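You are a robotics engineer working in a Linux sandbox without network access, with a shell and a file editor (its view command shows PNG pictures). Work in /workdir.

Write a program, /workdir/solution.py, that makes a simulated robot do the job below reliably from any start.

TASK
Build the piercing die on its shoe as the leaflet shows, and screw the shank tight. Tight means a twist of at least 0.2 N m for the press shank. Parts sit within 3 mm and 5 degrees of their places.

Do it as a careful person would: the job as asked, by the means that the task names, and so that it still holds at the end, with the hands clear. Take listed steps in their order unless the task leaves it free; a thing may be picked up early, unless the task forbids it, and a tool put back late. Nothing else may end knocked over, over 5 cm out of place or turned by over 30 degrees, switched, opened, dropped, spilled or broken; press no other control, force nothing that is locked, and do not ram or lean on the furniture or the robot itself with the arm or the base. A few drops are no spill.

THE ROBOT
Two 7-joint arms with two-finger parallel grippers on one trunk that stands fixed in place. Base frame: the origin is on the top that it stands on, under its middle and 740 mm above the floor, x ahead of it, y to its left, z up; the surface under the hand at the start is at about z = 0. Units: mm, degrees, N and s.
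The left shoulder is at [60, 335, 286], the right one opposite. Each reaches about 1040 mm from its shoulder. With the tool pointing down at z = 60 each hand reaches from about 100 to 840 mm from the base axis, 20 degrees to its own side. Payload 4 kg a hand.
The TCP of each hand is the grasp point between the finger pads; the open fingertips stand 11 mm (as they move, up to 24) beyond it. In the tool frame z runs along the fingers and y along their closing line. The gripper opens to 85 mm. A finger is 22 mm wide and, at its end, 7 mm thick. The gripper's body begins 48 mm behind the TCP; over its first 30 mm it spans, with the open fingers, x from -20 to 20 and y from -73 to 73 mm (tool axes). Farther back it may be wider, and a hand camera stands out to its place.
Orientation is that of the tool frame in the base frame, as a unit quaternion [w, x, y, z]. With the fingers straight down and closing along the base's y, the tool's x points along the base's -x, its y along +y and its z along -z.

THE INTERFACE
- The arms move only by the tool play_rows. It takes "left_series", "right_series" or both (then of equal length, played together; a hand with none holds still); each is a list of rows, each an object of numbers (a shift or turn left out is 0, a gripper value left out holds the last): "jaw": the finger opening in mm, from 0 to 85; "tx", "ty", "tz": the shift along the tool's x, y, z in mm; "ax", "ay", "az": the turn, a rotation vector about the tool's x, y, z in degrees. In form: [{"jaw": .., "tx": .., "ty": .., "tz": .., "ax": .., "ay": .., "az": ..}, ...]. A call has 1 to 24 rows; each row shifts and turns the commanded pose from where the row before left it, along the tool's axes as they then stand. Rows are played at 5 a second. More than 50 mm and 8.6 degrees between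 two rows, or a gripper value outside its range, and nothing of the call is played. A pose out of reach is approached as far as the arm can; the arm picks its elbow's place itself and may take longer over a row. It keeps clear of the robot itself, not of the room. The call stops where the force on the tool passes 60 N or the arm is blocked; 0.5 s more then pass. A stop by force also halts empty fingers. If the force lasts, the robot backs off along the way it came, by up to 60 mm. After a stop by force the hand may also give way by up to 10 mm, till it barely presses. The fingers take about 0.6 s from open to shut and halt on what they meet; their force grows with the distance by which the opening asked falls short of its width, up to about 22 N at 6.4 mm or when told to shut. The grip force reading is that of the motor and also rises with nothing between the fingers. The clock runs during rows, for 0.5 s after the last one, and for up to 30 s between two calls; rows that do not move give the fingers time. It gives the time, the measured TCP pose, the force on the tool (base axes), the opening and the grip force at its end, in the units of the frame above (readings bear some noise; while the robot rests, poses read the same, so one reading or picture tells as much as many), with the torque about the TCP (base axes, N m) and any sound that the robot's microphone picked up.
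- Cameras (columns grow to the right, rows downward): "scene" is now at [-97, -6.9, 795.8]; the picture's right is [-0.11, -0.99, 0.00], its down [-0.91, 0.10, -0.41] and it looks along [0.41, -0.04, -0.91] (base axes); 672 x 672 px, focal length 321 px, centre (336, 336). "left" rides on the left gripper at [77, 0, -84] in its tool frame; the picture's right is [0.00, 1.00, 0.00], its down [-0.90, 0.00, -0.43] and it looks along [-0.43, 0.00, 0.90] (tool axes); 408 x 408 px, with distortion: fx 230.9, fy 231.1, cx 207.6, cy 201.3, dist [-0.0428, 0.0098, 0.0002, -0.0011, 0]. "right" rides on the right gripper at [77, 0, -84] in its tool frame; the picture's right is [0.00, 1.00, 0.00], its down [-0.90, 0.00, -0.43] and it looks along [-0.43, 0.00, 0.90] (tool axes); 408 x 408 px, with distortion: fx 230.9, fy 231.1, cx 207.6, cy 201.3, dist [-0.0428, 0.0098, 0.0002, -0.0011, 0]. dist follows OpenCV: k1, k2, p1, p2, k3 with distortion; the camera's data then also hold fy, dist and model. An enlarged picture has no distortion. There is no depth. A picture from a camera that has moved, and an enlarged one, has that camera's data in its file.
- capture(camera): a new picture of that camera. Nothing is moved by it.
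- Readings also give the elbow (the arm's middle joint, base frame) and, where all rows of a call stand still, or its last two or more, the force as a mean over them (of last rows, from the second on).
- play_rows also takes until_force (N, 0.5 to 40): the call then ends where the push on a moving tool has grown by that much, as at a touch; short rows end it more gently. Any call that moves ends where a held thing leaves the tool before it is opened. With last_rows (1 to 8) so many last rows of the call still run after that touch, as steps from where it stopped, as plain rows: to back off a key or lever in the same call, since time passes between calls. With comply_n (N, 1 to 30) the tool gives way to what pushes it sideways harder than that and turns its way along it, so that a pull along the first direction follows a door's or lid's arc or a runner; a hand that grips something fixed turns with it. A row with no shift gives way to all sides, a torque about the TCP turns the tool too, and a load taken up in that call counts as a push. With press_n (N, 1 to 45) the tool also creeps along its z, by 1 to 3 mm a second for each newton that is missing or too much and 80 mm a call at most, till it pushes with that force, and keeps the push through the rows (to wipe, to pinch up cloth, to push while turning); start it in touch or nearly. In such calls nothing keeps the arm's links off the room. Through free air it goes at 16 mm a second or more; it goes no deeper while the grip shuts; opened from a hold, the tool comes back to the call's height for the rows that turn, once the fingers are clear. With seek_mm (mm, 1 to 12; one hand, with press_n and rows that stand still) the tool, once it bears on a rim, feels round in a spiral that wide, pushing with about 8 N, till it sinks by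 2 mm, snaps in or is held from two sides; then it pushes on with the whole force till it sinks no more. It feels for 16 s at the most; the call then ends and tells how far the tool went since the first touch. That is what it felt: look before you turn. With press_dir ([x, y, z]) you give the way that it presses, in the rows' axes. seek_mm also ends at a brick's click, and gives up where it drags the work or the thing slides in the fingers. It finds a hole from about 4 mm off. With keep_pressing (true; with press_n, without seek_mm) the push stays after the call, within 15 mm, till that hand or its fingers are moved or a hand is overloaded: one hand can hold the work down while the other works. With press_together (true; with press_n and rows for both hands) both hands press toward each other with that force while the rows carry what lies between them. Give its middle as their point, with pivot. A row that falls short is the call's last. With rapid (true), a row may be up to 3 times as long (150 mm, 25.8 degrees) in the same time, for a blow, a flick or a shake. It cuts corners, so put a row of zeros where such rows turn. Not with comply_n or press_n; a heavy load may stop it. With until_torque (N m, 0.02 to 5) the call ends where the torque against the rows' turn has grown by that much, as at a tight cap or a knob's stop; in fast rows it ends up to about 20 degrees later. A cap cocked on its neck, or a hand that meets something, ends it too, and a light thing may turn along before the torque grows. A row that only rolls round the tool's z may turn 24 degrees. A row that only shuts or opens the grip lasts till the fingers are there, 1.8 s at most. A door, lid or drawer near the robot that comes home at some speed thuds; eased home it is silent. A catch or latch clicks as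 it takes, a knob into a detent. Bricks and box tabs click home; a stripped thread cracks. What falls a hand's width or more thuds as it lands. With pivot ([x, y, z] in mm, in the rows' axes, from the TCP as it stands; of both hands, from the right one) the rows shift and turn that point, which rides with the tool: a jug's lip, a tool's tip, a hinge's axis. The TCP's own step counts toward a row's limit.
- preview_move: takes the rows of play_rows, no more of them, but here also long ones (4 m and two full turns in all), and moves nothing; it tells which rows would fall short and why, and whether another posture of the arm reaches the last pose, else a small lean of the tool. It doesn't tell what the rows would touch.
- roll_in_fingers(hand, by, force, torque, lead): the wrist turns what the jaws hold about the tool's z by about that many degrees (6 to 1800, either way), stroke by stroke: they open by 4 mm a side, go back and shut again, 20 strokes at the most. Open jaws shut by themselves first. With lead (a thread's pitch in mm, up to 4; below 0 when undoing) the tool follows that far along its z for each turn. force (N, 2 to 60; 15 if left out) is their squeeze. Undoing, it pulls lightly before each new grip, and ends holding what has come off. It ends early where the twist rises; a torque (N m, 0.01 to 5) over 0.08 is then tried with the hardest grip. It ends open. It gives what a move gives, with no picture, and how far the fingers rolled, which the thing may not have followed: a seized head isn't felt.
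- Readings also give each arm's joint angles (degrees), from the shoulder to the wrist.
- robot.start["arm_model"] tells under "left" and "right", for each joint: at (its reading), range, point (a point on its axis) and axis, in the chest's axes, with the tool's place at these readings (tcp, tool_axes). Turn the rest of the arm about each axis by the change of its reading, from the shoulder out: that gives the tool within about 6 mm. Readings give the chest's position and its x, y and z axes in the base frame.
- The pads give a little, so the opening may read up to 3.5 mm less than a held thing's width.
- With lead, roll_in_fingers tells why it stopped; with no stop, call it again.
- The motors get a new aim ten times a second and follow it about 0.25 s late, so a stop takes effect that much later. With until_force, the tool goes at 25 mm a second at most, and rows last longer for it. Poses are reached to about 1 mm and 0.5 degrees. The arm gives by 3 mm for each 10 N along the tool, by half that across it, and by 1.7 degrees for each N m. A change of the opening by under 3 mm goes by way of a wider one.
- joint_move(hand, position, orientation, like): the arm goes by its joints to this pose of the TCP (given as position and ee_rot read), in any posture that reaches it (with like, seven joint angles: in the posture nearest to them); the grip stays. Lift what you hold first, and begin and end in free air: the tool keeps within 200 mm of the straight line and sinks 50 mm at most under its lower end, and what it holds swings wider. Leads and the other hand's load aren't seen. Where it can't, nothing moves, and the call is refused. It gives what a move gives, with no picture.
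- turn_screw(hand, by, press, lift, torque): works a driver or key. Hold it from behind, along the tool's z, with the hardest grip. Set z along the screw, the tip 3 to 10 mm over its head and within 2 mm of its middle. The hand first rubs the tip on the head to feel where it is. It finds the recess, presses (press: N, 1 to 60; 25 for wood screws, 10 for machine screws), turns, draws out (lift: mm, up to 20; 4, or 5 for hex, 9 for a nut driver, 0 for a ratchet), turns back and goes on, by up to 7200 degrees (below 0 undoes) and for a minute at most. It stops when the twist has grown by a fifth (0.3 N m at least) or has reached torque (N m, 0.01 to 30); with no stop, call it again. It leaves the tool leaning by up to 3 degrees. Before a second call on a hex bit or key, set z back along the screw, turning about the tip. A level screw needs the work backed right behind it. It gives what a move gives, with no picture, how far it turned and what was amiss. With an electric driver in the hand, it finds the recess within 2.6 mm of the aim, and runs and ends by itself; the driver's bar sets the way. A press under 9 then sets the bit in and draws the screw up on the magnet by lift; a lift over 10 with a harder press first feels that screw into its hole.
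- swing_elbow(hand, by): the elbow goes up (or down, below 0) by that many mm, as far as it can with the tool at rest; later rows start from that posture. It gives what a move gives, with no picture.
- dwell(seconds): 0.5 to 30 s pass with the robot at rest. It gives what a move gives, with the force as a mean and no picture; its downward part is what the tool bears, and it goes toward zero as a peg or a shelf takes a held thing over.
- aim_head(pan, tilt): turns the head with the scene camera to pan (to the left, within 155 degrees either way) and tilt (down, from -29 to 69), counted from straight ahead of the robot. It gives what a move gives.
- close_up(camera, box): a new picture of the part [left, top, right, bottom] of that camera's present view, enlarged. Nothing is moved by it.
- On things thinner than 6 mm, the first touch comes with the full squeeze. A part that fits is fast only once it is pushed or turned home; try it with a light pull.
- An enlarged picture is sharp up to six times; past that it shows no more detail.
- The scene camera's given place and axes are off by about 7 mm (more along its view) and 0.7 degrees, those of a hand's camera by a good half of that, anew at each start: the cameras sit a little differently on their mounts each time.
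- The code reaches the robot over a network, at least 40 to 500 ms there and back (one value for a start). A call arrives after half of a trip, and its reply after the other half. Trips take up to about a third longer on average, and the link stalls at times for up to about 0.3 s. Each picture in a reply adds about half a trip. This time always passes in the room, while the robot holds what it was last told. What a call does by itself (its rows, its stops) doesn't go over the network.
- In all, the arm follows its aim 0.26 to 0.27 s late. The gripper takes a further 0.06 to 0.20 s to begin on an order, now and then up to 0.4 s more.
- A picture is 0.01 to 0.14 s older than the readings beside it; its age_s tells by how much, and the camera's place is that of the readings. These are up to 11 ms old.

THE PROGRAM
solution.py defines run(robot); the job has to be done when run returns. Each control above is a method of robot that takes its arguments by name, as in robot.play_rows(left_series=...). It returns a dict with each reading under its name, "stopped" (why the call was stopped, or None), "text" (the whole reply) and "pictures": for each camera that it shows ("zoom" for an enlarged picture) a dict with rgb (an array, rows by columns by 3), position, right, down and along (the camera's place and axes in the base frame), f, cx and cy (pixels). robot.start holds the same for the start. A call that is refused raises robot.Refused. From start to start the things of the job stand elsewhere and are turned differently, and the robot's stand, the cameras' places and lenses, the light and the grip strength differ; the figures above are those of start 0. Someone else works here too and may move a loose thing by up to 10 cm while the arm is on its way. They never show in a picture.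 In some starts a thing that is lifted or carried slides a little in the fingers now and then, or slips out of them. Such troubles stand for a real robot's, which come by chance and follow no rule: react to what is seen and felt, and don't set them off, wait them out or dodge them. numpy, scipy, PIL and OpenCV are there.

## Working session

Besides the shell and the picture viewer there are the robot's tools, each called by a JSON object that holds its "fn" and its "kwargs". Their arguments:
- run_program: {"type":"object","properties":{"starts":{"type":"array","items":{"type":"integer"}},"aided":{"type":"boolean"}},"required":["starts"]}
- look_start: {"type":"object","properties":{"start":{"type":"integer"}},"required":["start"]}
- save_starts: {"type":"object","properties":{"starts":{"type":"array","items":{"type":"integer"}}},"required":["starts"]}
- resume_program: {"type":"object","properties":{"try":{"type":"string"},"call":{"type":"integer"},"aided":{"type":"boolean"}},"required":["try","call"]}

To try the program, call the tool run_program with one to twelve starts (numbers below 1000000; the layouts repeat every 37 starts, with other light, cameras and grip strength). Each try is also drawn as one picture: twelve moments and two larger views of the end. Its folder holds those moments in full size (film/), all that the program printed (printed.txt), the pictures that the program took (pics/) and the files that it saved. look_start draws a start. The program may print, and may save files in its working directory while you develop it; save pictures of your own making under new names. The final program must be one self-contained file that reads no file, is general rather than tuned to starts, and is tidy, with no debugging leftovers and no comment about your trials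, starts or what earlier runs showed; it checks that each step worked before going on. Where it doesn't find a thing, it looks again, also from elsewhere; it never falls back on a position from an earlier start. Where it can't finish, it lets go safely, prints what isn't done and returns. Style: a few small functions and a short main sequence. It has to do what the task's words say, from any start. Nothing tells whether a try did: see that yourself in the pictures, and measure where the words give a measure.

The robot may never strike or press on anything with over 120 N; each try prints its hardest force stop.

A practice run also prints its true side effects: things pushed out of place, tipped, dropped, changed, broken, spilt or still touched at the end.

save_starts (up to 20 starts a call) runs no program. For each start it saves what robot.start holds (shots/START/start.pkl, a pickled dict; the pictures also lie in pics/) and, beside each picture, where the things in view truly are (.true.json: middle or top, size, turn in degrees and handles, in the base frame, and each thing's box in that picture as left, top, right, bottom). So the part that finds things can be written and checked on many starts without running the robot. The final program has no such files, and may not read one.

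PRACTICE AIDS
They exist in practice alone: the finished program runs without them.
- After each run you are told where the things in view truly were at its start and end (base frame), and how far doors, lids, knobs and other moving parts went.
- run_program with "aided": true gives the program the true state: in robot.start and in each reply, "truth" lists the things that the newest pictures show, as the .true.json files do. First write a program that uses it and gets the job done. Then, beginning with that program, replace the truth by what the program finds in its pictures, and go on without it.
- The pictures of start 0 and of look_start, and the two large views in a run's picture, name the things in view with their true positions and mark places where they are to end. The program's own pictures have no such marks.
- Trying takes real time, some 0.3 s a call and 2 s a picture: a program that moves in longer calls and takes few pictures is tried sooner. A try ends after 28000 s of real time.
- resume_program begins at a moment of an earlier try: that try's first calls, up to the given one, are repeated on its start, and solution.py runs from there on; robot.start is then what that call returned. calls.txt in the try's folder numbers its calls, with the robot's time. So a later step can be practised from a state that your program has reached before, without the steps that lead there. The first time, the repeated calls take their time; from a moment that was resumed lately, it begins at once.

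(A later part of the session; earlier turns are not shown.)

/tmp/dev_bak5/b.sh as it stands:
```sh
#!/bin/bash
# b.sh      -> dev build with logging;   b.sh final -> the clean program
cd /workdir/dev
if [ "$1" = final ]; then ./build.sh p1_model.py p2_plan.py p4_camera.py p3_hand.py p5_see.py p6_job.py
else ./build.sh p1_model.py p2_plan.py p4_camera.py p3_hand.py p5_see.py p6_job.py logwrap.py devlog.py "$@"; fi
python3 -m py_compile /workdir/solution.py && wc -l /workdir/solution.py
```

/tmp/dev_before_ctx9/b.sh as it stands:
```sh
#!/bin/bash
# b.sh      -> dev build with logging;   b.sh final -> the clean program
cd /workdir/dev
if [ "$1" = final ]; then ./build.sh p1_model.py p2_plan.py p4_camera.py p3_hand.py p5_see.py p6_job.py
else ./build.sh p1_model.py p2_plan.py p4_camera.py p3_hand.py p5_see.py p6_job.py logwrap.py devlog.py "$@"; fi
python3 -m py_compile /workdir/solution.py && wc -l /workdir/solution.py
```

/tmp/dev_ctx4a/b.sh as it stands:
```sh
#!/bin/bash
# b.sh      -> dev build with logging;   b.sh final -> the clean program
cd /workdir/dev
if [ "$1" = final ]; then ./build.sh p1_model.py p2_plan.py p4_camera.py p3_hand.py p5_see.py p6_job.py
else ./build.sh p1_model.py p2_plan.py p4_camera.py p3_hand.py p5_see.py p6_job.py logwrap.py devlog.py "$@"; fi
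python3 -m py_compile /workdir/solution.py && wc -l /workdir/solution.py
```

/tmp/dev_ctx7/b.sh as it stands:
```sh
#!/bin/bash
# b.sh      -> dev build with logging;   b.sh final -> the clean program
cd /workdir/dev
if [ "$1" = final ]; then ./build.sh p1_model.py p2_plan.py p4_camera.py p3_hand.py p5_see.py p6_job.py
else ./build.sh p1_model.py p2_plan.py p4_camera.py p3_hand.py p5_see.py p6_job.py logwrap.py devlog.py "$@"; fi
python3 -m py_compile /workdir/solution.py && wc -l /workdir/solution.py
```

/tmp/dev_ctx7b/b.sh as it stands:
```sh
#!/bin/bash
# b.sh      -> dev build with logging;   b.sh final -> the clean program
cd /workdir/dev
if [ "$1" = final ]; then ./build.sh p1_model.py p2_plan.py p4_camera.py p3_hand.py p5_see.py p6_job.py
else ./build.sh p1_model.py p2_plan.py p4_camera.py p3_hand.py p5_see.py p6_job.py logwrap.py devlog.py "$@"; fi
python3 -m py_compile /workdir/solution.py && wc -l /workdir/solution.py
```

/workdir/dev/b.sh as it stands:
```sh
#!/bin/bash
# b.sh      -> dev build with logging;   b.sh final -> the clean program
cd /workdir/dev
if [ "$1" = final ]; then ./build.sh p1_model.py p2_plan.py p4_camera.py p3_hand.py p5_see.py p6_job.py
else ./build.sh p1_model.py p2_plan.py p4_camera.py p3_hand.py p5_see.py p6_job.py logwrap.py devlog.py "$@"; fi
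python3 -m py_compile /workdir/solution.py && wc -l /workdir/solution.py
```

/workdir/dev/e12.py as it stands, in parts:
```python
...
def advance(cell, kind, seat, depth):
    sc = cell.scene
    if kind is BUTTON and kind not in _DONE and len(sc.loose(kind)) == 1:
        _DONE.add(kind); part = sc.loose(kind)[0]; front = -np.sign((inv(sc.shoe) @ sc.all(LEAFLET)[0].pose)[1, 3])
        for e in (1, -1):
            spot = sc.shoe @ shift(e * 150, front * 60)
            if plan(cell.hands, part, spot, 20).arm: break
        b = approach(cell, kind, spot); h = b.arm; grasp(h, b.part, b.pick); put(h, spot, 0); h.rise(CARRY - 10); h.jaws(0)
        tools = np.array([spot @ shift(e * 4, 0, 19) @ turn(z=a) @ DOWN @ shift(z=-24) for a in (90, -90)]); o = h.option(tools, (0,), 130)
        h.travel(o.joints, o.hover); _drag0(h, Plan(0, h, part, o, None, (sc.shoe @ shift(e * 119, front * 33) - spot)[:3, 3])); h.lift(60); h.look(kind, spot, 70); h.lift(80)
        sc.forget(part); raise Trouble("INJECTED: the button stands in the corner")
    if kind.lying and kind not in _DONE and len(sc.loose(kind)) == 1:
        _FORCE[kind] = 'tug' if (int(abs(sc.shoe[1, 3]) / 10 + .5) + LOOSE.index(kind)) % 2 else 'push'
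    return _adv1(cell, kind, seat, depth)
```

{"fn": "run_program", "kwargs": {"starts": [74,75,77,79], "aided": true}}

```text
start 74: the program ran to its end; ended at 242 s after 148 calls; force stops 0; side effects: pd button1 is still touched; picture: runs/033_start74/film.png
truly, at the start (base frame, mm): guide pillar middle [412.0, 313.0, 74.0], turned -72.0 degrees; die button middle [304.0, 107.0, 8.0], turned -121.0 degrees; die spring middle [330.0, 161.0, 25.0], turned -26.0 degrees; round punch middle [488.0, -128.0, 29.0], turned 9.0 degrees; guide pillar middle [426.0, 270.0, 74.0], turned -72.0 degrees; die button middle [116.0, 76.0, 8.0], turned -37.0 degrees; die spring middle [157.0, -34.0, 25.0], turned -67.0 degrees; round punch middle [241.0, 49.0, 29.0], turned -157.0 degrees; die block middle [284.0, 267.0, 8.0], turned 177.0 degrees; stripper bridge middle [272.0, -38.0, 7.0], turned -91.0 degrees; punch plate middle [119.0, -150.0, 8.0], turned -140.0 degrees; top plate middle [285.0, -321.0, 8.0], turned -106.0 degrees; press shank middle [458.0, -369.0, 34.0], turned -85.0 degrees; shank holder middle [475.0, -300.0, 17.0], turned -90.0 degrees; pillar holder middle [430.0, 256.0, 17.0], turned -72.0 degrees; leaflet middle [624.0, -40.0, 133.0], turned -90.0 degrees
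truly, at the end (base frame, mm): guide pillar middle [412.0, 313.0, 74.0], turned -72.0 degrees; die button middle [390.0, -20.0, 33.0], turned -105.0 degrees; die spring middle [330.0, 161.0, 25.0], turned -26.0 degrees; round punch middle [488.0, -128.0, 29.0], turned 9.0 degrees; guide pillar middle [426.0, 270.0, 74.0], turned -72.0 degrees; die button middle [357.0, 80.0, 8.0], turned -81.0 degrees; die spring middle [157.0, -34.0, 25.0], turned -67.0 degrees; round punch middle [241.0, 49.0, 29.0], turned -157.0 degrees; die block middle [390.0, -40.0, 33.0], turned 90.0 degrees; stripper bridge middle [272.0, -38.0, 7.0], turned -91.0 degrees; punch plate middle [119.0, -150.0, 8.0], turned -140.0 degrees; top plate middle [285.0, -321.0, 8.0], turned -106.0 degrees; press shank middle [458.0, -369.0, 34.0], turned -85.0 degrees; pillar holder middle [430.0, 256.0, 17.0], turned -72.0 degrees; leaflet middle [624.0, -40.0, 133.0], turned -90.0 degrees; shank holder middle [475.0, -300.0, 17.0], turned -90.0 degrees
CRASH

start 75: the program ran to its end; ended at 242 s after 150 calls; force stops 0; side effects: pd button0 is still touched; picture: runs/033_start75/film.png
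truly, at the start (base frame, mm): guide pillar middle [413.0, 414.0, 74.0], turned -109.0 degrees; die button middle [222.0, 25.0, 8.0], turned 92.0 degrees; die spring middle [258.0, -149.0, 25.0], turned -28.0 degrees; round punch middle [308.0, 64.0, 29.0], turned -155.0 degrees; guide pillar middle [399.0, 371.0, 74.0], turned -109.0 degrees; die button middle [487.0, 57.0, 8.0], turned -163.0 degrees; die spring middle [241.0, 137.0, 25.0], turned -32.0 degrees; round punch middle [360.0, 168.0, 29.0], turned -161.0 degrees; die block middle [163.0, 219.0, 8.0], turned -93.0 degrees; stripper bridge middle [646.0, 355.0, 7.0], turned -93.0 degrees; punch plate middle [203.0, -284.0, 8.0], turned -62.0 degrees; top plate middle [334.0, -251.0, 8.0], turned -83.0 degrees; press shank middle [230.0, -94.0, 34.0], turned -3.0 degrees; leaflet middle [616.0, 47.0, 133.0], turned -91.0 degrees; pillar holder middle [394.0, 357.0, 17.0], turned -109.0 degrees; shank holder middle [475.0, -250.0, 17.0], turned -90.0 degrees
truly, at the end (base frame, mm): guide pillar middle [413.0, 414.0, 74.0], turned -109.0 degrees; die button middle [364.0, 133.0, 8.0], turned 19.0 degrees; die spring middle [258.0, -149.0, 25.0], turned -28.0 degrees; round punch middle [308.0, 64.0, 29.0], turned -155.0 degrees; guide pillar middle [399.0, 371.0, 74.0], turned -109.0 degrees; die button middle [390.0, 29.0, 33.0], turned 123.0 degrees; die spring middle [241.0, 137.0, 25.0], turned -32.0 degrees; round punch middle [360.0, 168.0, 29.0], turned -161.0 degrees; die block middle [390.0, 10.0, 33.0], turned -90.0 degrees; stripper bridge middle [646.0, 355.0, 7.0], turned -93.0 degrees; punch plate middle [203.0, -284.0, 8.0], turned -62.0 degrees; top plate middle [334.0, -251.0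, 8.0], turned -83.0 degrees; press shank middle [230.0, -94.0, 34.0], turned -3.0 degrees; pillar holder middle [394.0, 357.0, 17.0], turned -109.0 degrees; leaflet middle [616.0, 47.0, 133.0], turned -91.0 degrees; shank holder middle [475.0, -250.0, 17.0], turned -90.0 degrees
CRASH

start 77: the program ran to its end; ended at 205 s after 146 calls; force stops 0; side effects: pd button0 is still touched; picture: runs/033_start77/film.png
truly, at the start (base frame, mm): guide pillar middle [487.0, 342.0, 74.0], turned -81.0 degrees; die button middle [348.0, 139.0, 8.0], turned 30.0 degrees; die spring middle [465.0, 82.0, 25.0], turned 46.0 degrees; round punch middle [476.0, 6.0, 29.0], turned 102.0 degrees; guide pillar middle [494.0, 297.0, 74.0], turned -81.0 degrees; die button middle [268.0, -43.0, 8.0], turned -58.0 degrees; die spring middle [220.0, 117.0, 25.0], turned -62.0 degrees; round punch middle [414.0, 207.0, 29.0], turned -82.0 degrees; die block middle [244.0, 44.0, 8.0], turned -176.0 degrees; stripper bridge middle [221.0, 203.0, 7.0], turned -148.0 degrees; punch plate middle [320.0, -340.0, 8.0], turned 34.0 degrees; top plate middle [217.0, -131.0, 8.0], turned -1.0 degrees; press shank middle [424.0, -163.0, 34.0], turned -162.0 degrees; pillar holder middle [496.0, 283.0, 17.0], turned -81.0 degrees; leaflet middle [620.0, -40.0, 133.0], turned -92.0 degrees; shank holder middle [475.0, -300.0, 17.0], turned -90.0 degrees
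truly, at the end (base frame, mm): guide pillar middle [487.0, 342.0, 74.0], turned -81.0 degrees; die button middle [358.0, 79.0, 8.0], turned 30.0 degrees; die spring middle [465.0, 82.0, 25.0], turned 46.0 degrees; round punch middle [476.0, 6.0, 29.0], turned 102.0 degrees; guide pillar middle [494.0, 297.0, 74.0], turned -81.0 degrees; die spring middle [220.0, 117.0, 25.0], turned -62.0 degrees; round punch middle [414.0, 207.0, 29.0], turned -82.0 degrees; die block middle [390.0, -40.0, 33.0], turned 90.0 degrees; stripper bridge middle [221.0, 203.0, 7.0], turned -148.0 degrees; punch plate middle [320.0, -340.0, 8.0], turned 34.0 degrees; top plate middle [217.0, -131.0, 8.0], turned -1.0 degrees; press shank middle [424.0, -163.0, 34.0], turned -162.0 degrees; pillar holder middle [496.0, 283.0, 17.0], turned -81.0 degrees; leaflet middle [620.0, -40.0, 133.0], turned -92.0 degrees; shank holder middle [475.0, -300.0, 17.0], turned -90.0 degrees
CRASH

start 79: the program ran to its end; ended at 204 s after 152 calls; force stops 0; side effects: pd button0 is still touched; picture: runs/033_start79/film.png
truly, at the start (base frame, mm): guide pillar middle [425.0, 236.0, 74.0], turned -87.0 degrees; die button middle [262.0, -46.0, 8.0], turned 50.0 degrees; die spring middle [286.0, -166.0, 25.0], turned -32.0 degrees; round punch middle [531.0, 193.0, 29.0], turned -40.0 degrees; guide pillar middle [427.0, 191.0, 74.0], turned -87.0 degrees; die button middle [478.0, -93.0, 8.0], turned -66.0 degrees; die spring middle [213.0, -57.0, 25.0], turned 102.0 degrees; round punch middle [250.0, 212.0, 29.0], turned 29.0 degrees; die block middle [167.0, 146.0, 8.0], turned 168.0 degrees; stripper bridge middle [394.0, 368.0, 7.0], turned -24.0 degrees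; punch plate middle [204.0, -414.0, 8.0], turned -101.0 degrees; top plate middle [325.0, -484.0, 8.0], turned -73.0 degrees; press shank middle [271.0, -268.0, 34.0], turned -180.0 degrees; leaflet middle [618.0, -58.0, 133.0], turned -91.0 degrees; pillar holder middle [428.0, 176.0, 17.0], turned -87.0 degrees; shank holder middle [475.0, -350.0, 17.0], turned -90.0 degrees
truly, at the end (base frame, mm): guide pillar middle [425.0, 236.0, 74.0], turned -87.0 degrees; die button middle [355.0, 33.0, 8.0], turned 28.0 degrees; die spring middle [286.0, -166.0, 25.0], turned -32.0 degrees; round punch middle [531.0, 193.0, 29.0], turned -40.0 degrees; guide pillar middle [427.0, 191.0, 74.0], turned -87.0 degrees; die button middle [390.0, -69.0, 33.0], turned 44.0 degrees; die spring middle [213.0, -57.0, 25.0], turned 102.0 degrees; round punch middle [250.0, 212.0, 29.0], turned 29.0 degrees; die block middle [390.0, -90.0, 33.0], turned 90.0 degrees; stripper bridge middle [394.0, 368.0, 7.0], turned -24.0 degrees; punch plate middle [204.0, -414.0, 8.0], turned -101.0 degrees; top plate middle [325.0, -484.0, 8.0], turned -73.0 degrees; press shank middle [271.0, -268.0, 34.0], turned -180.0 degrees; pillar holder middle [428.0, 176.0, 17.0], turned -87.0 degrees; leaflet middle [618.0, -58.0, 133.0], turned -91.0 degrees; shank holder middle [475.0, -350.0, 17.0], turned -90.0 degrees
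CRASH
```

```bash
cd /workdir; dev/b.sh final; for s in 74 75 77 79; do echo == $s; grep -E "SLIDE|dragged|>>|NO PLAN|stop " runs/033_start$s/out.txt | cut -c1-170; done
```

```text
1675 /workdir/solution.py
== 74
    if _truth(): hand.look(best.part.kind, best.goal, 50); e, t = _near(best.part.kind, best.goal); P("   dragged err", e, "call", _R.n, "yaw", round(heading(best.goal)),
== 75
    if _truth(): hand.look(best.part.kind, best.goal, 50); e, t = _near(best.part.kind, best.goal); P("   dragged err", e, "call", _R.n, "yaw", round(heading(best.goal)),
== 77
    if _truth(): hand.look(best.part.kind, best.goal, 50); e, t = _near(best.part.kind, best.goal); P("   dragged err", e, "call", _R.n, "yaw", round(heading(best.goal)),
== 79
    if _truth(): hand.look(best.part.kind, best.goal, 50); e, t = _near(best.part.kind, best.goal); P("   dragged err", e, "call", _R.n, "yaw", round(heading(best.goal)),
```

```bash
cd /workdir; tail -2 runs/033_start74/out.txt | cut -c1-200; sed -i 's/Plan(0, h, part, o, None,/Plan(0, h, part, o, sc.shoe @ shift(e * 119, front * 33),/' dev/e12.py; dev/b.sh e11.py e12.py
```

```text
TypeError: 'NoneType' object is not subscriptable

1835 /workdir/solution.py
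```

{"fn": "run_program", "kwargs": {"starts": [74,75,77,79], "aided": true}}

```text
start 74: the program ran to its end; ended at 2368 s after 1306 calls; force stops 0; side effects: none; picture: runs/034_start74/film.png
truly, at the start (base frame, mm): guide pillar middle [412.0, 313.0, 74.0], turned -72.0 degrees; die button middle [304.0, 107.0, 8.0], turned -121.0 degrees; die spring middle [330.0, 161.0, 25.0], turned -26.0 degrees; round punch middle [488.0, -128.0, 29.0], turned 9.0 degrees; guide pillar middle [426.0, 270.0, 74.0], turned -72.0 degrees; die button middle [116.0, 76.0, 8.0], turned -37.0 degrees; die spring middle [157.0, -34.0, 25.0], turned -67.0 degrees; round punch middle [241.0, 49.0, 29.0], turned -157.0 degrees; die block middle [284.0, 267.0, 8.0], turned 177.0 degrees; stripper bridge middle [272.0, -38.0, 7.0], turned -91.0 degrees; punch plate middle [119.0, -150.0, 8.0], turned -140.0 degrees; top plate middle [285.0, -321.0, 8.0], turned -106.0 degrees; press shank middle [458.0, -369.0, 34.0], turned -85.0 degrees; shank holder middle [475.0, -300.0, 17.0], turned -90.0 degrees; pillar holder middle [430.0, 256.0, 17.0], turned -72.0 degrees; leaflet middle [624.0, -40.0, 133.0], turned -90.0 degrees
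truly, at the end (base frame, mm): guide pillar middle [390.0, -118.0, 66.0], turned -154.0 degrees; die button middle [390.0, -20.0, 33.0], turned -104.0 degrees; die spring middle [389.0, 38.0, 55.0], turned -30.0 degrees; round punch middle [390.0, -20.0, 78.0], turned 34.0 degrees; guide pillar middle [390.0, 38.0, 66.0], turned -87.0 degrees; die spring middle [390.0, -117.0, 55.0], turned -30.0 degrees; round punch middle [390.0, -60.0, 78.0], turned -116.0 degrees; die block middle [390.0, -40.0, 33.0], turned 90.0 degrees; stripper bridge middle [390.0, -40.0, 48.0], turned -90.0 degrees; punch plate middle [390.0, -40.0, 88.0], turned -90.0 degrees; top plate middle [390.0, -40.0, 104.0], turned -90.0 degrees; press shank middle [314.0, -30.0, 14.0], turned 33.0 degrees; shank holder middle [475.0, -300.0, 17.0], turned -90.0 degrees
Stopped: the press shank is nowhere to be seen. Not done: press shank, tightening the shank

start 75: the program ran to its end; ended at 1610 s after 817 calls; force stops 0; side effects: none; picture: runs/034_start75/film.png
truly, at the start (base frame, mm): guide pillar middle [413.0, 414.0, 74.0], turned -109.0 degrees; die button middle [222.0, 25.0, 8.0], turned 92.0 degrees; die spring middle [258.0, -149.0, 25.0], turned -28.0 degrees; round punch middle [308.0, 64.0, 29.0], turned -155.0 degrees; guide pillar middle [399.0, 371.0, 74.0], turned -109.0 degrees; die button middle [487.0, 57.0, 8.0], turned -163.0 degrees; die spring middle [241.0, 137.0, 25.0], turned -32.0 degrees; round punch middle [360.0, 168.0, 29.0], turned -161.0 degrees; die block middle [163.0, 219.0, 8.0], turned -93.0 degrees; stripper bridge middle [646.0, 355.0, 7.0], turned -93.0 degrees; punch plate middle [203.0, -284.0, 8.0], turned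 -62.0 degrees; top plate middle [334.0, -251.0, 8.0], turned -83.0 degrees; press shank middle [230.0, -94.0, 34.0], turned -3.0 degrees; leaflet middle [616.0, 47.0, 133.0], turned -91.0 degrees; pillar holder middle [394.0, 357.0, 17.0], turned -109.0 degrees; shank holder middle [475.0, -250.0, 17.0], turned -90.0 degrees
truly, at the end (base frame, mm): guide pillar middle [390.0, -68.0, 66.0], turned -176.0 degrees; die spring middle [390.0, -69.0, 55.0], turned 151.0 degrees; guide pillar middle [390.0, 88.0, 66.0], turned 176.0 degrees; die button middle [390.0, 30.0, 33.0], turned 124.0 degrees; die spring middle [390.0, 89.0, 55.0], turned -21.0 degrees; round punch middle [390.0, -10.0, 78.0], turned 90.0 degrees; die block middle [390.0, 10.0, 33.0], turned -90.0 degrees; stripper bridge middle [390.0, 10.0, 48.0], turned -90.0 degrees; punch plate middle [390.0, 10.0, 88.0], turned -90.0 degrees; top plate middle [390.0, 10.0, 104.0], turned -90.0 degrees; press shank middle [390.0, 10.0, 120.0], turned -11.0 degrees; leaflet middle [616.0, 47.0, 133.0], turned -91.0 degrees; shank holder middle [475.0, -250.0, 17.0], turned -90.0 degrees; pillar holder middle [394.0, 357.0, 17.0], turned -109.0 degrees
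The die is built and its shank is tight.

start 77: the program ran to its end; ended at 1590 s after 885 calls; force stops 0; side effects: none; picture: runs/034_start77/film.png
truly, at the start (base frame, mm): guide pillar middle [487.0, 342.0, 74.0], turned -81.0 degrees; die button middle [348.0, 139.0, 8.0], turned 30.0 degrees; die spring middle [465.0, 82.0, 25.0], turned 46.0 degrees; round punch middle [476.0, 6.0, 29.0], turned 102.0 degrees; guide pillar middle [494.0, 297.0, 74.0], turned -81.0 degrees; die button middle [268.0, -43.0, 8.0], turned -58.0 degrees; die spring middle [220.0, 117.0, 25.0], turned -62.0 degrees; round punch middle [414.0, 207.0, 29.0], turned -82.0 degrees; die block middle [244.0, 44.0, 8.0], turned -176.0 degrees; stripper bridge middle [221.0, 203.0, 7.0], turned -148.0 degrees; punch plate middle [320.0, -340.0, 8.0], turned 34.0 degrees; top plate middle [217.0, -131.0, 8.0], turned -1.0 degrees; press shank middle [424.0, -163.0, 34.0], turned -162.0 degrees; pillar holder middle [496.0, 283.0, 17.0], turned -81.0 degrees; leaflet middle [620.0, -40.0, 133.0], turned -92.0 degrees; shank holder middle [475.0, -300.0, 17.0], turned -90.0 degrees
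truly, at the end (base frame, mm): guide pillar middle [390.0, -118.0, 66.0], turned 33.0 degrees; die button middle [389.0, -60.0, 33.0], turned -75.0 degrees; die spring middle [391.0, 38.0, 55.0], turned 29.0 degrees; round punch middle [390.0, -20.0, 78.0], turned 117.0 degrees; guide pillar middle [390.0, 38.0, 66.0], turned -81.0 degrees; round punch middle [390.0, -60.0, 78.0], turned 98.0 degrees; die block middle [390.0, -40.0, 33.0], turned 90.0 degrees; stripper bridge middle [390.0, -40.0, 48.0], turned 90.0 degrees; punch plate middle [390.0, -40.0, 88.0], turned 89.0 degrees; top plate middle [390.0, -40.0, 104.0], turned 89.0 degrees; press shank middle [390.0, -40.0, 120.0], turned -42.0 degrees; leaflet middle [620.0, -40.0, 133.0], turned -92.0 degrees; shank holder middle [475.0, -300.0, 17.0], turned -90.0 degrees; pillar holder middle [496.0, 283.0, 17.0], turned -81.0 degrees
The die is built and its shank is tight.

start 79: the program ran to its end; ended at 1411 s after 846 calls; force stops 0; side effects: none; picture: runs/034_start79/film.png
truly, at the start (base frame, mm): guide pillar middle [425.0, 236.0, 74.0], turned -87.0 degrees; die button middle [262.0, -46.0, 8.0], turned 50.0 degrees; die spring middle [286.0, -166.0, 25.0], turned -32.0 degrees; round punch middle [531.0, 193.0, 29.0], turned -40.0 degrees; guide pillar middle [427.0, 191.0, 74.0], turned -87.0 degrees; die button middle [478.0, -93.0, 8.0], turned -66.0 degrees; die spring middle [213.0, -57.0, 25.0], turned 102.0 degrees; round punch middle [250.0, 212.0, 29.0], turned 29.0 degrees; die block middle [167.0, 146.0, 8.0], turned 168.0 degrees; stripper bridge middle [394.0, 368.0, 7.0], turned -24.0 degrees; punch plate middle [204.0, -414.0, 8.0], turned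 -101.0 degrees; top plate middle [325.0, -484.0, 8.0], turned -73.0 degrees; press shank middle [271.0, -268.0, 34.0], turned -180.0 degrees; leaflet middle [618.0, -58.0, 133.0], turned -91.0 degrees; pillar holder middle [428.0, 176.0, 17.0], turned -87.0 degrees; shank holder middle [475.0, -350.0, 17.0], turned -90.0 degrees
truly, at the end (base frame, mm): guide pillar middle [390.0, -168.0, 66.0], turned -63.0 degrees; die button middle [390.0, -110.0, 33.0], turned -82.0 degrees; die spring middle [389.0, -167.0, 55.0], turned 61.0 degrees; round punch middle [390.0, -70.0, 78.0], turned -100.0 degrees; guide pillar middle [390.0, -12.0, 66.0], turned -132.0 degrees; die button middle [390.0, -70.0, 33.0], turned 45.0 degrees; die spring middle [390.0, -12.0, 55.0], turned 119.0 degrees; round punch middle [390.0, -110.0, 78.0], turned 73.0 degrees; die block middle [390.0, -90.0, 33.0], turned 90.0 degrees; stripper bridge middle [390.0, -90.0, 48.0], turned -90.0 degrees; punch plate middle [390.0, -90.0, 88.0], turned -90.0 degrees; top plate middle [390.0, -90.0, 104.0], turned -90.0 degrees; press shank middle [390.0, -90.0, 120.0], turned 93.0 degrees; leaflet middle [618.0, -58.0, 133.0], turned -91.0 degrees; pillar holder middle [428.0, 176.0, 17.0], turned -87.0 degrees; shank holder middle [475.0, -350.0, 17.0], turned -90.0 degrees
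The die is built and its shank is tight.
```

```bash
cd /workdir; dev/b.sh final; for s in 74 75 77 79; do echo == $s; grep -E "SLIDE|dragged|>>|NO PLAN|stop " runs/034_start$s/out.txt | cut -c1-170; done
```

```text
1675 /workdir/solution.py
== 74
>> Trying again: the die button slipped out of the fingers. call 127 clock 205.8 [390.0, -20.0, 33.0, 0] [115.0, 60.0, 10.0, 90]
>> Trying again: the die button is not where it was. call 171 clock 290.9
>> Trying again: the die button has moved. call 186 clock 328.6
>> Trying again: the die button is not where it was. call 208 clock 366.2
>> Trying again: the die button is not where it was. call 230 clock 402.8
>> Trying again: the die button is not where it was. call 304 clock 531.3
   stop 390 joint_move stopped (left hand): the held thing left the tool; the commanded pose is now the measured one
>> Trying again: the die button slipped out of the fingers. call 391 clock 671.8 [390.0, -20.0, 33.0, 0] [513.0, -5.0, 10.0, 90]
>> Trying again: the die button is not where it was. call 434 clock 747.5
   stop 452 joint_move stopped (left hand): the held thing left the tool; the commanded pose is now the measured one
>> Trying again: the die button slipped out of the fingers. call 453 clock 784.7 [390.0, -20.0, 33.0, 0] [570.0, 270.0, 8.0, 180]
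>> Trying again: INJECTED: the guide pillar slipped. call 576 clock 958.8 [326.0, 271.0, 11.0, 93] [390.0, 38.0, 66.0, 0]
   SLIDE g guide pillar [346.4 214.1  15. ] way [-27.3  41.9   0. ] tool z [-0. -0. -1.] call 589
   dragged err [-5.9  1.8  0.4] call 596 yaw 108 10.0
>> Trying again: INJECTED: the die spring slipped. call 700 clock 1185.2 [389.0, 38.0, 55.0, 0] [322.0, -40.0, 13.0, 90]
   SLIDE g die spring [322.9 -64.4  13. ] way [-42.9 164.5   0. ] tool z [-0.  0. -1.] call 715
   dragged err [-37.8  58.1   0. ] call 724 yaw 90 141.0
>> Trying again: the die spring is not where it was. call 731 clock 1258.7
   stop 749 joint_move stopped (right hand): the held thing left the tool; the commanded pose is now the measured one
>> Trying again: the die spring slipped out of the fingers. call 750 clock 1302.7 [389.0, 38.0, 55.0, 0] [307.0, 117.0, 13.0, 90]
>> Trying again: the right arm finds no free way. call 807 clock 1401.3
>> Trying again: the right arm finds no free way. call 808 clock 1406.0
>> Trying again: the right arm finds no free way. call 808 clock 1406.0
   stop 810 joint_move stopped (right hand): the held thing left the tool; the commanded pose is now the measured one
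>> Trying again: the die spring slipped out of the fingers. call 811 clock 1431.0 [389.0, 38.0, 55.0, 0] [519.0, 50.0, 13.0, 90]
   stop 903 play_rows stopped in row 4 (left hand): the held thing left the tool; the commanded pose is now the measured one
>> Trying again: the punch plate slipped out of the fingers. call 904 clock 1591.0 [113.0, -143.0, 8.0, 0]
>> Trying again: INJECTED: the round punch slipped. call 1013 clock 1749.5 [390.0, -20.0, 78.0, 0] [329.0, -40.0, 6.0, 87]
   SLIDE g round punch [330.6 -67.8   4.9] way [-21.2 -97.7   0. ] tool z [ 0.3  0.  -1. ] call 1035
   dragged err [-16.9 -21.1   0.4] call 1042 yaw 93 26.0
>> Trying again: the round punch is not where it was. call 1047 clock 1831.7
   SLIDE g round punch [ 331.3 -143.1    4.9] way [ -3.7 -49.9   0. ] tool z [ 0.  0. -1.] call 1052
   dragged err [-4.7 -4.   0.4] call 1059 yaw 101 29.0
>> Trying again: INJECTED: the press shank slipped. call 1194 clock 2092.3 [314.0, -30.0, 14.0, 92]
>> Stopped: the press shank is nowhere to be seen. Not done: press shank, tightening the shank call 1281 clock 2365.8
== 75
   dragged err [-1.  -5.3  0. ] call 148 yaw 90 17.0
>> Trying again: INJECTED: the button stands in the corner. call 151 clock 261.1
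   SLIDE g die button [357.9 133.2   0. ] way [-48.3  12.9   0. ] tool z [-0.  0. -1.] call 165
   dragged err [-3.4  1.1  0. ] call 173 yaw 0 17.0
>> Trying again: INJECTED: the guide pillar slipped. call 294 clock 489.4 [305.0, 387.0, 11.0, 93] [390.0, 88.0, 66.0, 0]
   SLIDE g guide pillar [287.3 329.   15. ] way [15.2 47.6  0. ] tool z [-0.1 -0.3 -0.9] call 307
   dragged err [1.  1.6 0.4] call 315 yaw 72 -20.0
>> Trying again: INJECTED: the die spring slipped. call 420 clock 731.6 [322.0, -36.0, 13.0, 90] [389.0, 89.0, 55.0, 0]
   SLIDE g die spring [322.6 -60.6  13. ] way [-13.   48.3   0. ] tool z [ 0. -0. -1.] call 435
   dragged err [-0.5  1.7  0. ] call 443 yaw 90 180.0
   SLIDE g die spring [310.3 -13.5  13. ] way [-25.8 -96.6   0. ] tool z [ 0. -0. -1.] call 450
   dragged err [-2.5 -4.1  0. ] call 458 yaw 90 180.0
>> Trying again: INJECTED: the round punch slipped. call 590 clock 1011.4 [390.0, 30.0, 78.0, 0] [329.0, 9.0, 6.0, 87]
   SLIDE g round punch [330.  -19.    4.9] way [-20.2 -97.9   0. ] tool z [ 0.3  0.  -1. ] call 612
   dragged err [-15.9 -12.5   0.4] call 619 yaw 93 -164.0
>> Trying again: INJECTED: the press shank slipped. call 749 clock 1295.9 [315.0, 50.0, 14.0, 92]
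   SLIDE g press shank [332.1  80.3  14.9] way [-29.1  95.7   0. ] tool z [-0. -0. -1.] call 764
>> Trying again: the left hand was held up on its way. call 770 clock 1343.4
   stop 814 roll_in_fingers the twist at the wrist rose to the torque asked for
>> The die is built and its shank is tight. call 816 clock 1608.5
== 77
   dragged err [ 0.2 -2.2  0. ] call 150 yaw 90 30.0
>> Trying again: INJECTED: the button stands in the corner. call 153 clock 210.6
   SLIDE g die button [357.1  80.    0. ] way [-35.4  35.4   0. ] tool z [-0.  0. -1.] call 167
   dragged err [-2.3  1.4  0. ] call 175 yaw 0 30.0
>> Trying again: INJECTED: the guide pillar slipped. call 299 clock 441.6 [397.0, 314.0, 11.0, 93] [390.0, 38.0, 66.0, 0]
   SLIDE g guide pillar [407.1 252.6  15. ] way [-49.4  -7.7   0. ] tool z [ 0. -0. -1.] call 312
   dragged err [-4.7 -4.9  0.4] call 319 yaw 99 169.0
>> Trying again: INJECTED: the die spring slipped. call 421 clock 653.4 [390.0, 38.0, 55.0, 0] [322.0, -42.0, 13.0, 90]
   SLIDE g die spring [322.5 -68.5  13. ] way [-44.  164.2   0. ] tool z [-0.  0. -1.] call 436
   dragged err [-37.4  56.7   0. ] call 444 yaw 90 142.0
>> Trying again: the die spring is not where it was. call 451 clock 717.5
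>> Trying again: INJECTED: the round punch slipped. call 605 clock 937.1 [390.0, -20.0, 78.0, 0] [329.0, -42.0, 6.0, 87]
   SLIDE g round punch [329.7 -71.1   4.9] way [ -8.3 169.8   0. ] tool z [ 0.3  0.  -1. ] call 620
   dragged err [-7.9 63.1  0.4] call 627 yaw 93 173.0
>> Trying again: the round punch is not where it was. call 632 clock 985.6
>> Trying again: INJECTED: the press shank slipped. call 737 clock 1138.4 [314.0, -33.0, 14.0, 92]
   SLIDE g press shank [333.4 -65.5  14.9] way [-51.9  85.5   0. ] tool z [-0.  0. -1.] call 776
   dragged err [-0.2 -1.  -0.3] call 784 yaw 121 -150.0
>> Trying again: the press shank has moved. call 799 clock 1279.8
   stop 882 roll_in_fingers the twist at the wrist rose to the torque asked for
>> The die is built and its shank is tight. call 884 clock 1588.4
== 79
   dragged err [-1.4 -1.7 -0. ] call 155 yaw 90 5.0
>> Trying again: INJECTED: the button stands in the corner. call 158 clock 209.6
   SLIDE g die button [357.4  31.8   0. ] way [-100.    0.    0.] tool z [-0.  0. -1.] call 172
   dragged err [-2.6  2.8  0. ] call 180 yaw 0 5.0
>> Trying again: INJECTED: the guide pillar slipped. call 301 clock 417.5 [334.0, 171.0, 11.0, 93] [390.0, -12.0, 66.0, 0]
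   SLIDE g guide pillar [336.9 110.7  15. ] way [-2.8 49.9  0. ] tool z [-0.  0. -1.] call 314
   dragged err [-1.2  2.4  0.4] call 322 yaw 93 -1.0
>> Trying again: INJECTED: the die spring slipped. call 431 clock 605.6 [322.0, -91.0, 13.0, 90] [390.0, -13.0, 55.0, 0]
   SLIDE g die spring [ 322. -115.   13.] way [-44.6 164.    0. ] tool z [ 0. -0. -1.] call 446
   dragged err [-2.7  0.   0. ] call 455 yaw 90 0.0
>> Trying again: INJECTED: the round punch slipped. call 616 clock 861.4 [390.0, -70.0, 78.0, 0] [328.0, -92.0, 6.0, 87]
   NO PLAN [('round punch', array([26.9, 63.7,  4.9]), -86)]
   NO PLAN [('round punch', array([26.9, 63.7,  4.9]), -86)]
>> Trying again: no hand can get at the round punch. call 628 clock 884.0
   SLIDE g round punch [ 329.3 -119.8    4.9] way [-20.7 -97.8   0. ] tool z [ 0.3  0.  -1. ] call 642
   dragged err [-18.  -43.2   0.4] call 649 yaw 93 -165.0
>> Trying again: the round punch is not where it was. call 656 clock 956.9
   SLIDE g round punch [ 330.  -174.     4.9] way [ -7.6 -99.7   0. ] tool z [ 0.  0. -1.] call 661
   dragged err [-17.8  -9.8   0.4] call 668 yaw 101 -147.0
>> Trying again: the hand cannot set the press shank down as it holds it. call 785 clock 1152.0
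   stop 835 roll_in_fingers the twist at the wrist rose to the torque asked for
>> The die is built and its shank is tight. call 841 clock 1410.6
```

{"fn": "run_program", "kwargs": {"starts": [300,312]}}

```text
start 300: the program ran to its end; ended at 278 s after 172 calls; force stops 0; side effects: pd cup was pushed out of place; picture: runs/035_start300/film.png
truly, at the start (base frame, mm): guide pillar middle [223.0, 150.0, 74.0], turned -7.0 degrees; die button middle [372.0, -1.0, 8.0], turned -89.0 degrees; die spring middle [425.0, 172.0, 25.0], turned 151.0 degrees; round punch middle [406.0, 45.0, 29.0], turned -11.0 degrees; guide pillar middle [267.0, 144.0, 74.0], turned -7.0 degrees; die button middle [323.0, -9.0, 8.0], turned -49.0 degrees; die spring middle [790.0, -18.0, 25.0], turned -74.0 degrees; round punch middle [193.0, -20.0, 29.0], turned -74.0 degrees; die block middle [256.0, 259.0, 8.0], turned 35.0 degrees; stripper bridge middle [438.0, -239.0, 7.0], turned 21.0 degrees; punch plate middle [813.0, -204.0, 8.0], turned -123.0 degrees; top plate middle [901.0, 92.0, 8.0], turned -3.0 degrees; press shank middle [563.0, -38.0, 34.0], turned -25.0 degrees; leaflet middle [586.0, 321.0, 133.0], turned 2.0 degrees; pillar holder middle [282.0, 142.0, 17.0], turned -7.0 degrees
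truly, at the end (base frame, mm): guide pillar middle [223.0, 150.0, 74.0], turned -7.0 degrees; die button middle [372.0, -1.0, 8.0], turned -89.0 degrees; die spring middle [437.0, 114.0, 25.0], turned 98.0 degrees; round punch middle [406.0, 45.0, 29.0], turned -11.0 degrees; guide pillar middle [267.0, 144.0, 74.0], turned -7.0 degrees; die button middle [323.0, -9.0, 8.0], turned -49.0 degrees; die spring middle [790.0, -18.0, 25.0], turned -74.0 degrees; round punch middle [193.0, -20.0, 29.0], turned -74.0 degrees; die block middle [602.0, 151.0, 35.0], turned 12.0 degrees; stripper bridge middle [438.0, -239.0, 7.0], turned 21.0 degrees; punch plate middle [813.0, -204.0, 8.0], turned -123.0 degrees; top plate middle [903.0, 89.0, 8.0], turned 0.0 degrees; press shank middle [563.0, -38.0, 34.0], turned -25.0 degrees; pillar holder middle [282.0, 142.0, 17.0], turned -7.0 degrees
Trying again: the die block is not where it was.
Trying again: the die block slipped out of the fingers.
Stopped: the die block is nowhere to be seen. Not done: die block, die button, die button, stripper bridge, guide pillar, guide pillar, die spring, die spring, punch plate, round punch, round punch, top plate, press shank, tightening the shank

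start 312: the program ran to its end; ended at 741 s after 481 calls; force stops 0; side effects: none; picture: runs/035_start312/film.png
truly, at the start (base frame, mm): guide pillar middle [460.0, 269.0, 74.0], turned -89.0 degrees; die button middle [231.0, -204.0, 8.0], turned 36.0 degrees; die spring middle [477.0, -102.0, 25.0], turned -133.0 degrees; round punch middle [103.0, -65.0, 29.0], turned 91.0 degrees; guide pillar middle [461.0, 224.0, 74.0], turned -89.0 degrees; die button middle [153.0, 154.0, 8.0], turned -67.0 degrees; die spring middle [136.0, -154.0, 25.0], turned 126.0 degrees; round punch middle [247.0, 314.0, 29.0], turned 124.0 degrees; die block middle [208.0, -11.0, 8.0], turned 144.0 degrees; stripper bridge middle [330.0, 164.0, 7.0], turned -101.0 degrees; punch plate middle [293.0, -425.0, 8.0], turned -91.0 degrees; top plate middle [401.0, -360.0, 8.0], turned -89.0 degrees; press shank middle [559.0, -366.0, 34.0], turned -167.0 degrees; shank holder middle [475.0, -350.0, 17.0], turned -90.0 degrees; leaflet middle [624.0, -90.0, 133.0], turned -90.0 degrees; pillar holder middle [461.0, 209.0, 17.0], turned -89.0 degrees
truly, at the end (base frame, mm): guide pillar middle [390.0, -168.0, 66.0], turned -90.0 degrees; die button middle [390.0, -70.0, 33.0], turned 38.0 degrees; die spring middle [391.0, -12.0, 55.0], turned -120.0 degrees; guide pillar middle [390.0, -12.0, 66.0], turned -59.0 degrees; die button middle [390.0, -110.0, 33.0], turned -166.0 degrees; die spring middle [390.0, -167.0, 55.0], turned 165.0 degrees; round punch middle [390.0, -110.0, 78.0], turned 147.0 degrees; die block middle [390.0, -90.0, 33.0], turned 90.0 degrees; stripper bridge middle [390.0, -90.0, 48.0], turned -90.0 degrees; punch plate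 middle [390.0, -90.0, 88.0], turned -90.0 degrees; top plate middle [390.0, -90.0, 104.0], turned -90.0 degrees; press shank middle [390.0, -90.0, 120.0], turned -105.0 degrees; leaflet middle [624.0, -90.0, 133.0], turned -90.0 degrees; shank holder middle [475.0, -350.0, 17.0], turned -90.0 degrees; pillar holder middle [461.0, 209.0, 17.0], turned -89.0 degrees
Trying again: the right hand was held up on its way.
Trying again: the top plate is not where it was.
The die is built and its shank is tight.
```

```bash
cd /workdir; cp solution.py dev/final_d.txt; cat dev/logs.py; sed -n '9,40p' dev/vt.py; grep -n "INJECTED: the press" -A14 runs/034_start74/out.txt | cut -c1-170; sed -n '1,60p' runs/034_start74/out.txt | cut -c1-150
```

```text
import pickle,cv2,numpy as np
def load(d):
    return pickle.load(open(f'/workdir/runs/{d}/log.pkl','rb'))
def pic(r):
    p=dict(next(iter(r['pictures'].values()))); p['rgb']=cv2.imdecode(np.frombuffer(p['rgb'],np.uint8),1)[...,::-1].copy(); return p
def mont(ims,cols,out,size=None):
    if size: ims=[cv2.resize(i,(size,size),interpolation=cv2.INTER_AREA) for i in ims]
    ims=list(ims)+[np.zeros_like(ims[0])]*(-len(ims)%cols)
    cv2.imwrite(out,np.vstack([np.hstack(ims[i:i+cols]) for i in range(0,len(ims),cols)])[...,::-1])
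    P=[pic(r) for n,k,r,t in L if t and t['tag']=='survey' and r and r['pictures']][:7]
    return Camera(Replay(P),'scene').mosaic()
def start_truth(d):
    import json,re
    return json.load(open(f"/workdir/shots/{int(re.search(r'start(\d+)',d)[1])%37}/pics/000_scene.true.json"))['things']
def draw(view,kind,pose,im=None,col=(0,255,0),others=()):
    im=view.rgb.clip(0,255).astype(np.uint8).copy() if im is None else im
    for p in view.project(outline(view,kind,pose,others)[0]): cv2.circle(im,tuple((p*16).round().astype(int).tolist()),16,col,-1,cv2.LINE_AA,4)
    return im
class Cam:
    def __init__(s,n): s.name=n; s.fix=np.eye(4)
def tool_of(r,h):
    w,x,y,z=r[h+'_ee_rot']; p=shift(*r[h+'_position']); p[:3,:3]=Rotation.from_quat([x,y,z,w]).as_matrix(); return p
def calib(d,L):
    T=start_truth(d); ts=true_shoe(T); whole,v=survey_views(L)
    shoe=Thing(SHOE,fit(v,SHOE,ts.pose,(20,20,0,0,0,3))); cams={n:Cam(n) for n in('left','right','scene')}; views={cams['scene']:[v]}
    for n,k,r,t in L:
        if r and 'left_position' in r: last=r
        if t and t['tag']=='shoe' and n=='close_up':
            h=k['camera']; views.setdefault(cams[h],[]).append(View(pic(r),np.eye(4),finger_solids(tool_of(last,h),last[h+'_opening'])))
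    calibrate(shoe,views); return shoe,ts,cams,(0,0),v
def six(p): return np.r_[p[:3,3],rotvec(p)]
212:>> Trying again: INJECTED: the press shank slipped. call 1194 clock 2092.3 [314.0, -30.0, 14.0, 92]
213-FIND press shank call 1195
214-  found; lacks ['press shank'] call 1281 clock 2365.8
215->> Stopped: the press shank is nowhere to be seen. Not done: press shank, tightening the shank call 1281 clock 2365.8
ready shoe [390.9 -39.1] yaw 90.0 [ 7.  -6.9 -2.5  0.5 -0.2  0.9] [-1.1  1.5  5.7 -0.2  0.1  0.7] [ 0.2  7.7 -3.2  0.2  0.2  0.2] clock 82.1
FIND die block call 45
  found; lacks [] call 53 clock 92.3
plan die block l c5 [287. 267.  25.] lean -10  call 58
plan die button l c3 [305. 108.  30.] lean -0  call 87
plan die button l c3 [119.  76.  30.] lean -10  call 116
>> Trying again: the die button slipped out of the fingers. call 127 clock 205.8 [390.0, -20.0, 33.0, 0] [115.0, 60.0, 10.0, 90]
FIND die button call 128
   NEW die button [116.3  69.5  10. ] lying -94 err [0.8 1.5 0. ] 90 call 137
  found; lacks [] call 137 clock 212.3
   locate 12 die button m 0.42 err [1.1 1.5 0. ] call 142
plan die button l c4 [116.  58.  29.] lean -0 STAGE [568. 261.  10.] call 143
   locate 8 die button m 0.33 err [1.  1.3 0. ] call 145
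   locate 4 die button m 0.47 err [1.1 1.2 0. ] call 151
   GONE die button [568.3 260.8  10. ] err [-21.7  -1.2   0. ] call 171
   NEW die button [597.2 272.7  10. ] lying 178 err [-0.8  3.   0. ] 90 call 171
>> Trying again: the die button is not where it was. call 171 clock 290.9
   OFF die button [602.1 272.9  10. ] [4.1 2.9 0. ] call 176
   locate 12 die button m 0.34 err [ 4.8 -0.6  0. ] call 177
plan die button l c2 [590. 269.  29.] lean 10 STAGE [568. 261.  10.] call 178
   locate 8 die button m 0.25 err [ 5.3 -0.2  0. ] call 180
   locate 4 die button m 0.3 err [1.9 3.1 0. ] call 186
>> Trying again: the die button has moved. call 186 clock 328.6
FIND die button call 187
   NEW die button [581.4 271.2  10. ] lying 1 err [-0.6  1.3  0. ] 90 call 195
  found; lacks [] call 195 clock 334.6
   OFF die button [586.9 268.8  10. ] [ 4.9 -0.9  0. ] call 198
   locate 12 die button m 0.33 err [4.2 3.1 0. ] call 199
plan die button l c0 [597. 273.  29.] lean -0 STAGE [568. 261.  10.] call 200
   locate 8 die button m 0.25 err [ 5.4 -0.1  0. ] call 202
>> Trying again: the die button is not where it was. call 208 clock 366.2
FIND die button call 209
   NEW die button [581.3 270.6  10. ] lying 3 err [-0.7  1.   0. ] 90 call 217
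  found; lacks [] call 217 clock 372.6
   OFF die button [587.  268.6  10. ] [ 5.  -0.8  0. ] call 220
   locate 12 die button m 0.32 err [4.5 3.1 0. ] call 221
plan die button l c0 [597. 273.  29.] lean -0 STAGE [568. 261.  10.] call 222
   locate 8 die button m 0.26 err [ 5.1 -0.5  0. ] call 224
>> Trying again: the die button is not where it was. call 230 clock 402.8
FIND die button call 231
   NEW die button [581.3 270.3  10. ] lying 5 err [-0.7  1.   0. ] 90 call 239
  found; lacks [] call 239 clock 410.6
   OFF die button [587.3 268.4  10. ] [ 5.2 -1.   0. ] call 242
   locate 12 die button m 0.35 err [ 4.7 -1.1  0. ] call 243
plan die button l c0 [598. 269.  29.] lean -0 STAGE [568. 261.  10.] call 244
   locate 8 die button m 0.26 err [ 4.3 -0.9  0. ] call 246
   locate 4 die button m 0.2 err [1.2 0.2 0. ] call 253
   held m 0.13 moved [0. 0. 0.] tilt 90.1 err [0.8 0.6 0. ] 91 call 257
   held m 0.19 moved [0. 0. 0.] tilt 90.2 err [0.  1.3 0.5] 90 call 260
   locate 12 die button m 0.39 err [-0.   3.4  1. ] call 274
plan die button l c7 [567. 283.  28.] lean 40 STAGE [568. 261.   0.] call 275
   locate 8 die button m 0.34 err [3.1 3.4 1. ] call 277
   locate 4 die button m 0.41 err [2.8 3.3 1. ] call 283
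   held m 0.95 moved [-0.   0.3 -1.2] tilt 89.9 err [-0.8  2.6 -0.3] 90 call 287
   held m 0.71 moved [-0.  -0.  -1.6] tilt 0.4 err [ 0.3 -0.2  1.6] 89 call 290
>> Trying again: the die button is not where it was. call 304 clock 531.3
FIND die button call 304
   NEW die button [561.3 258.2  10. ] lying 28 err [0.3 1.  1. ] 90 call 312
  found; lacks [] call 312 clock 537.0
   locate 12 die button m 0.46 err [1.  0.5 1. ] call 316
```

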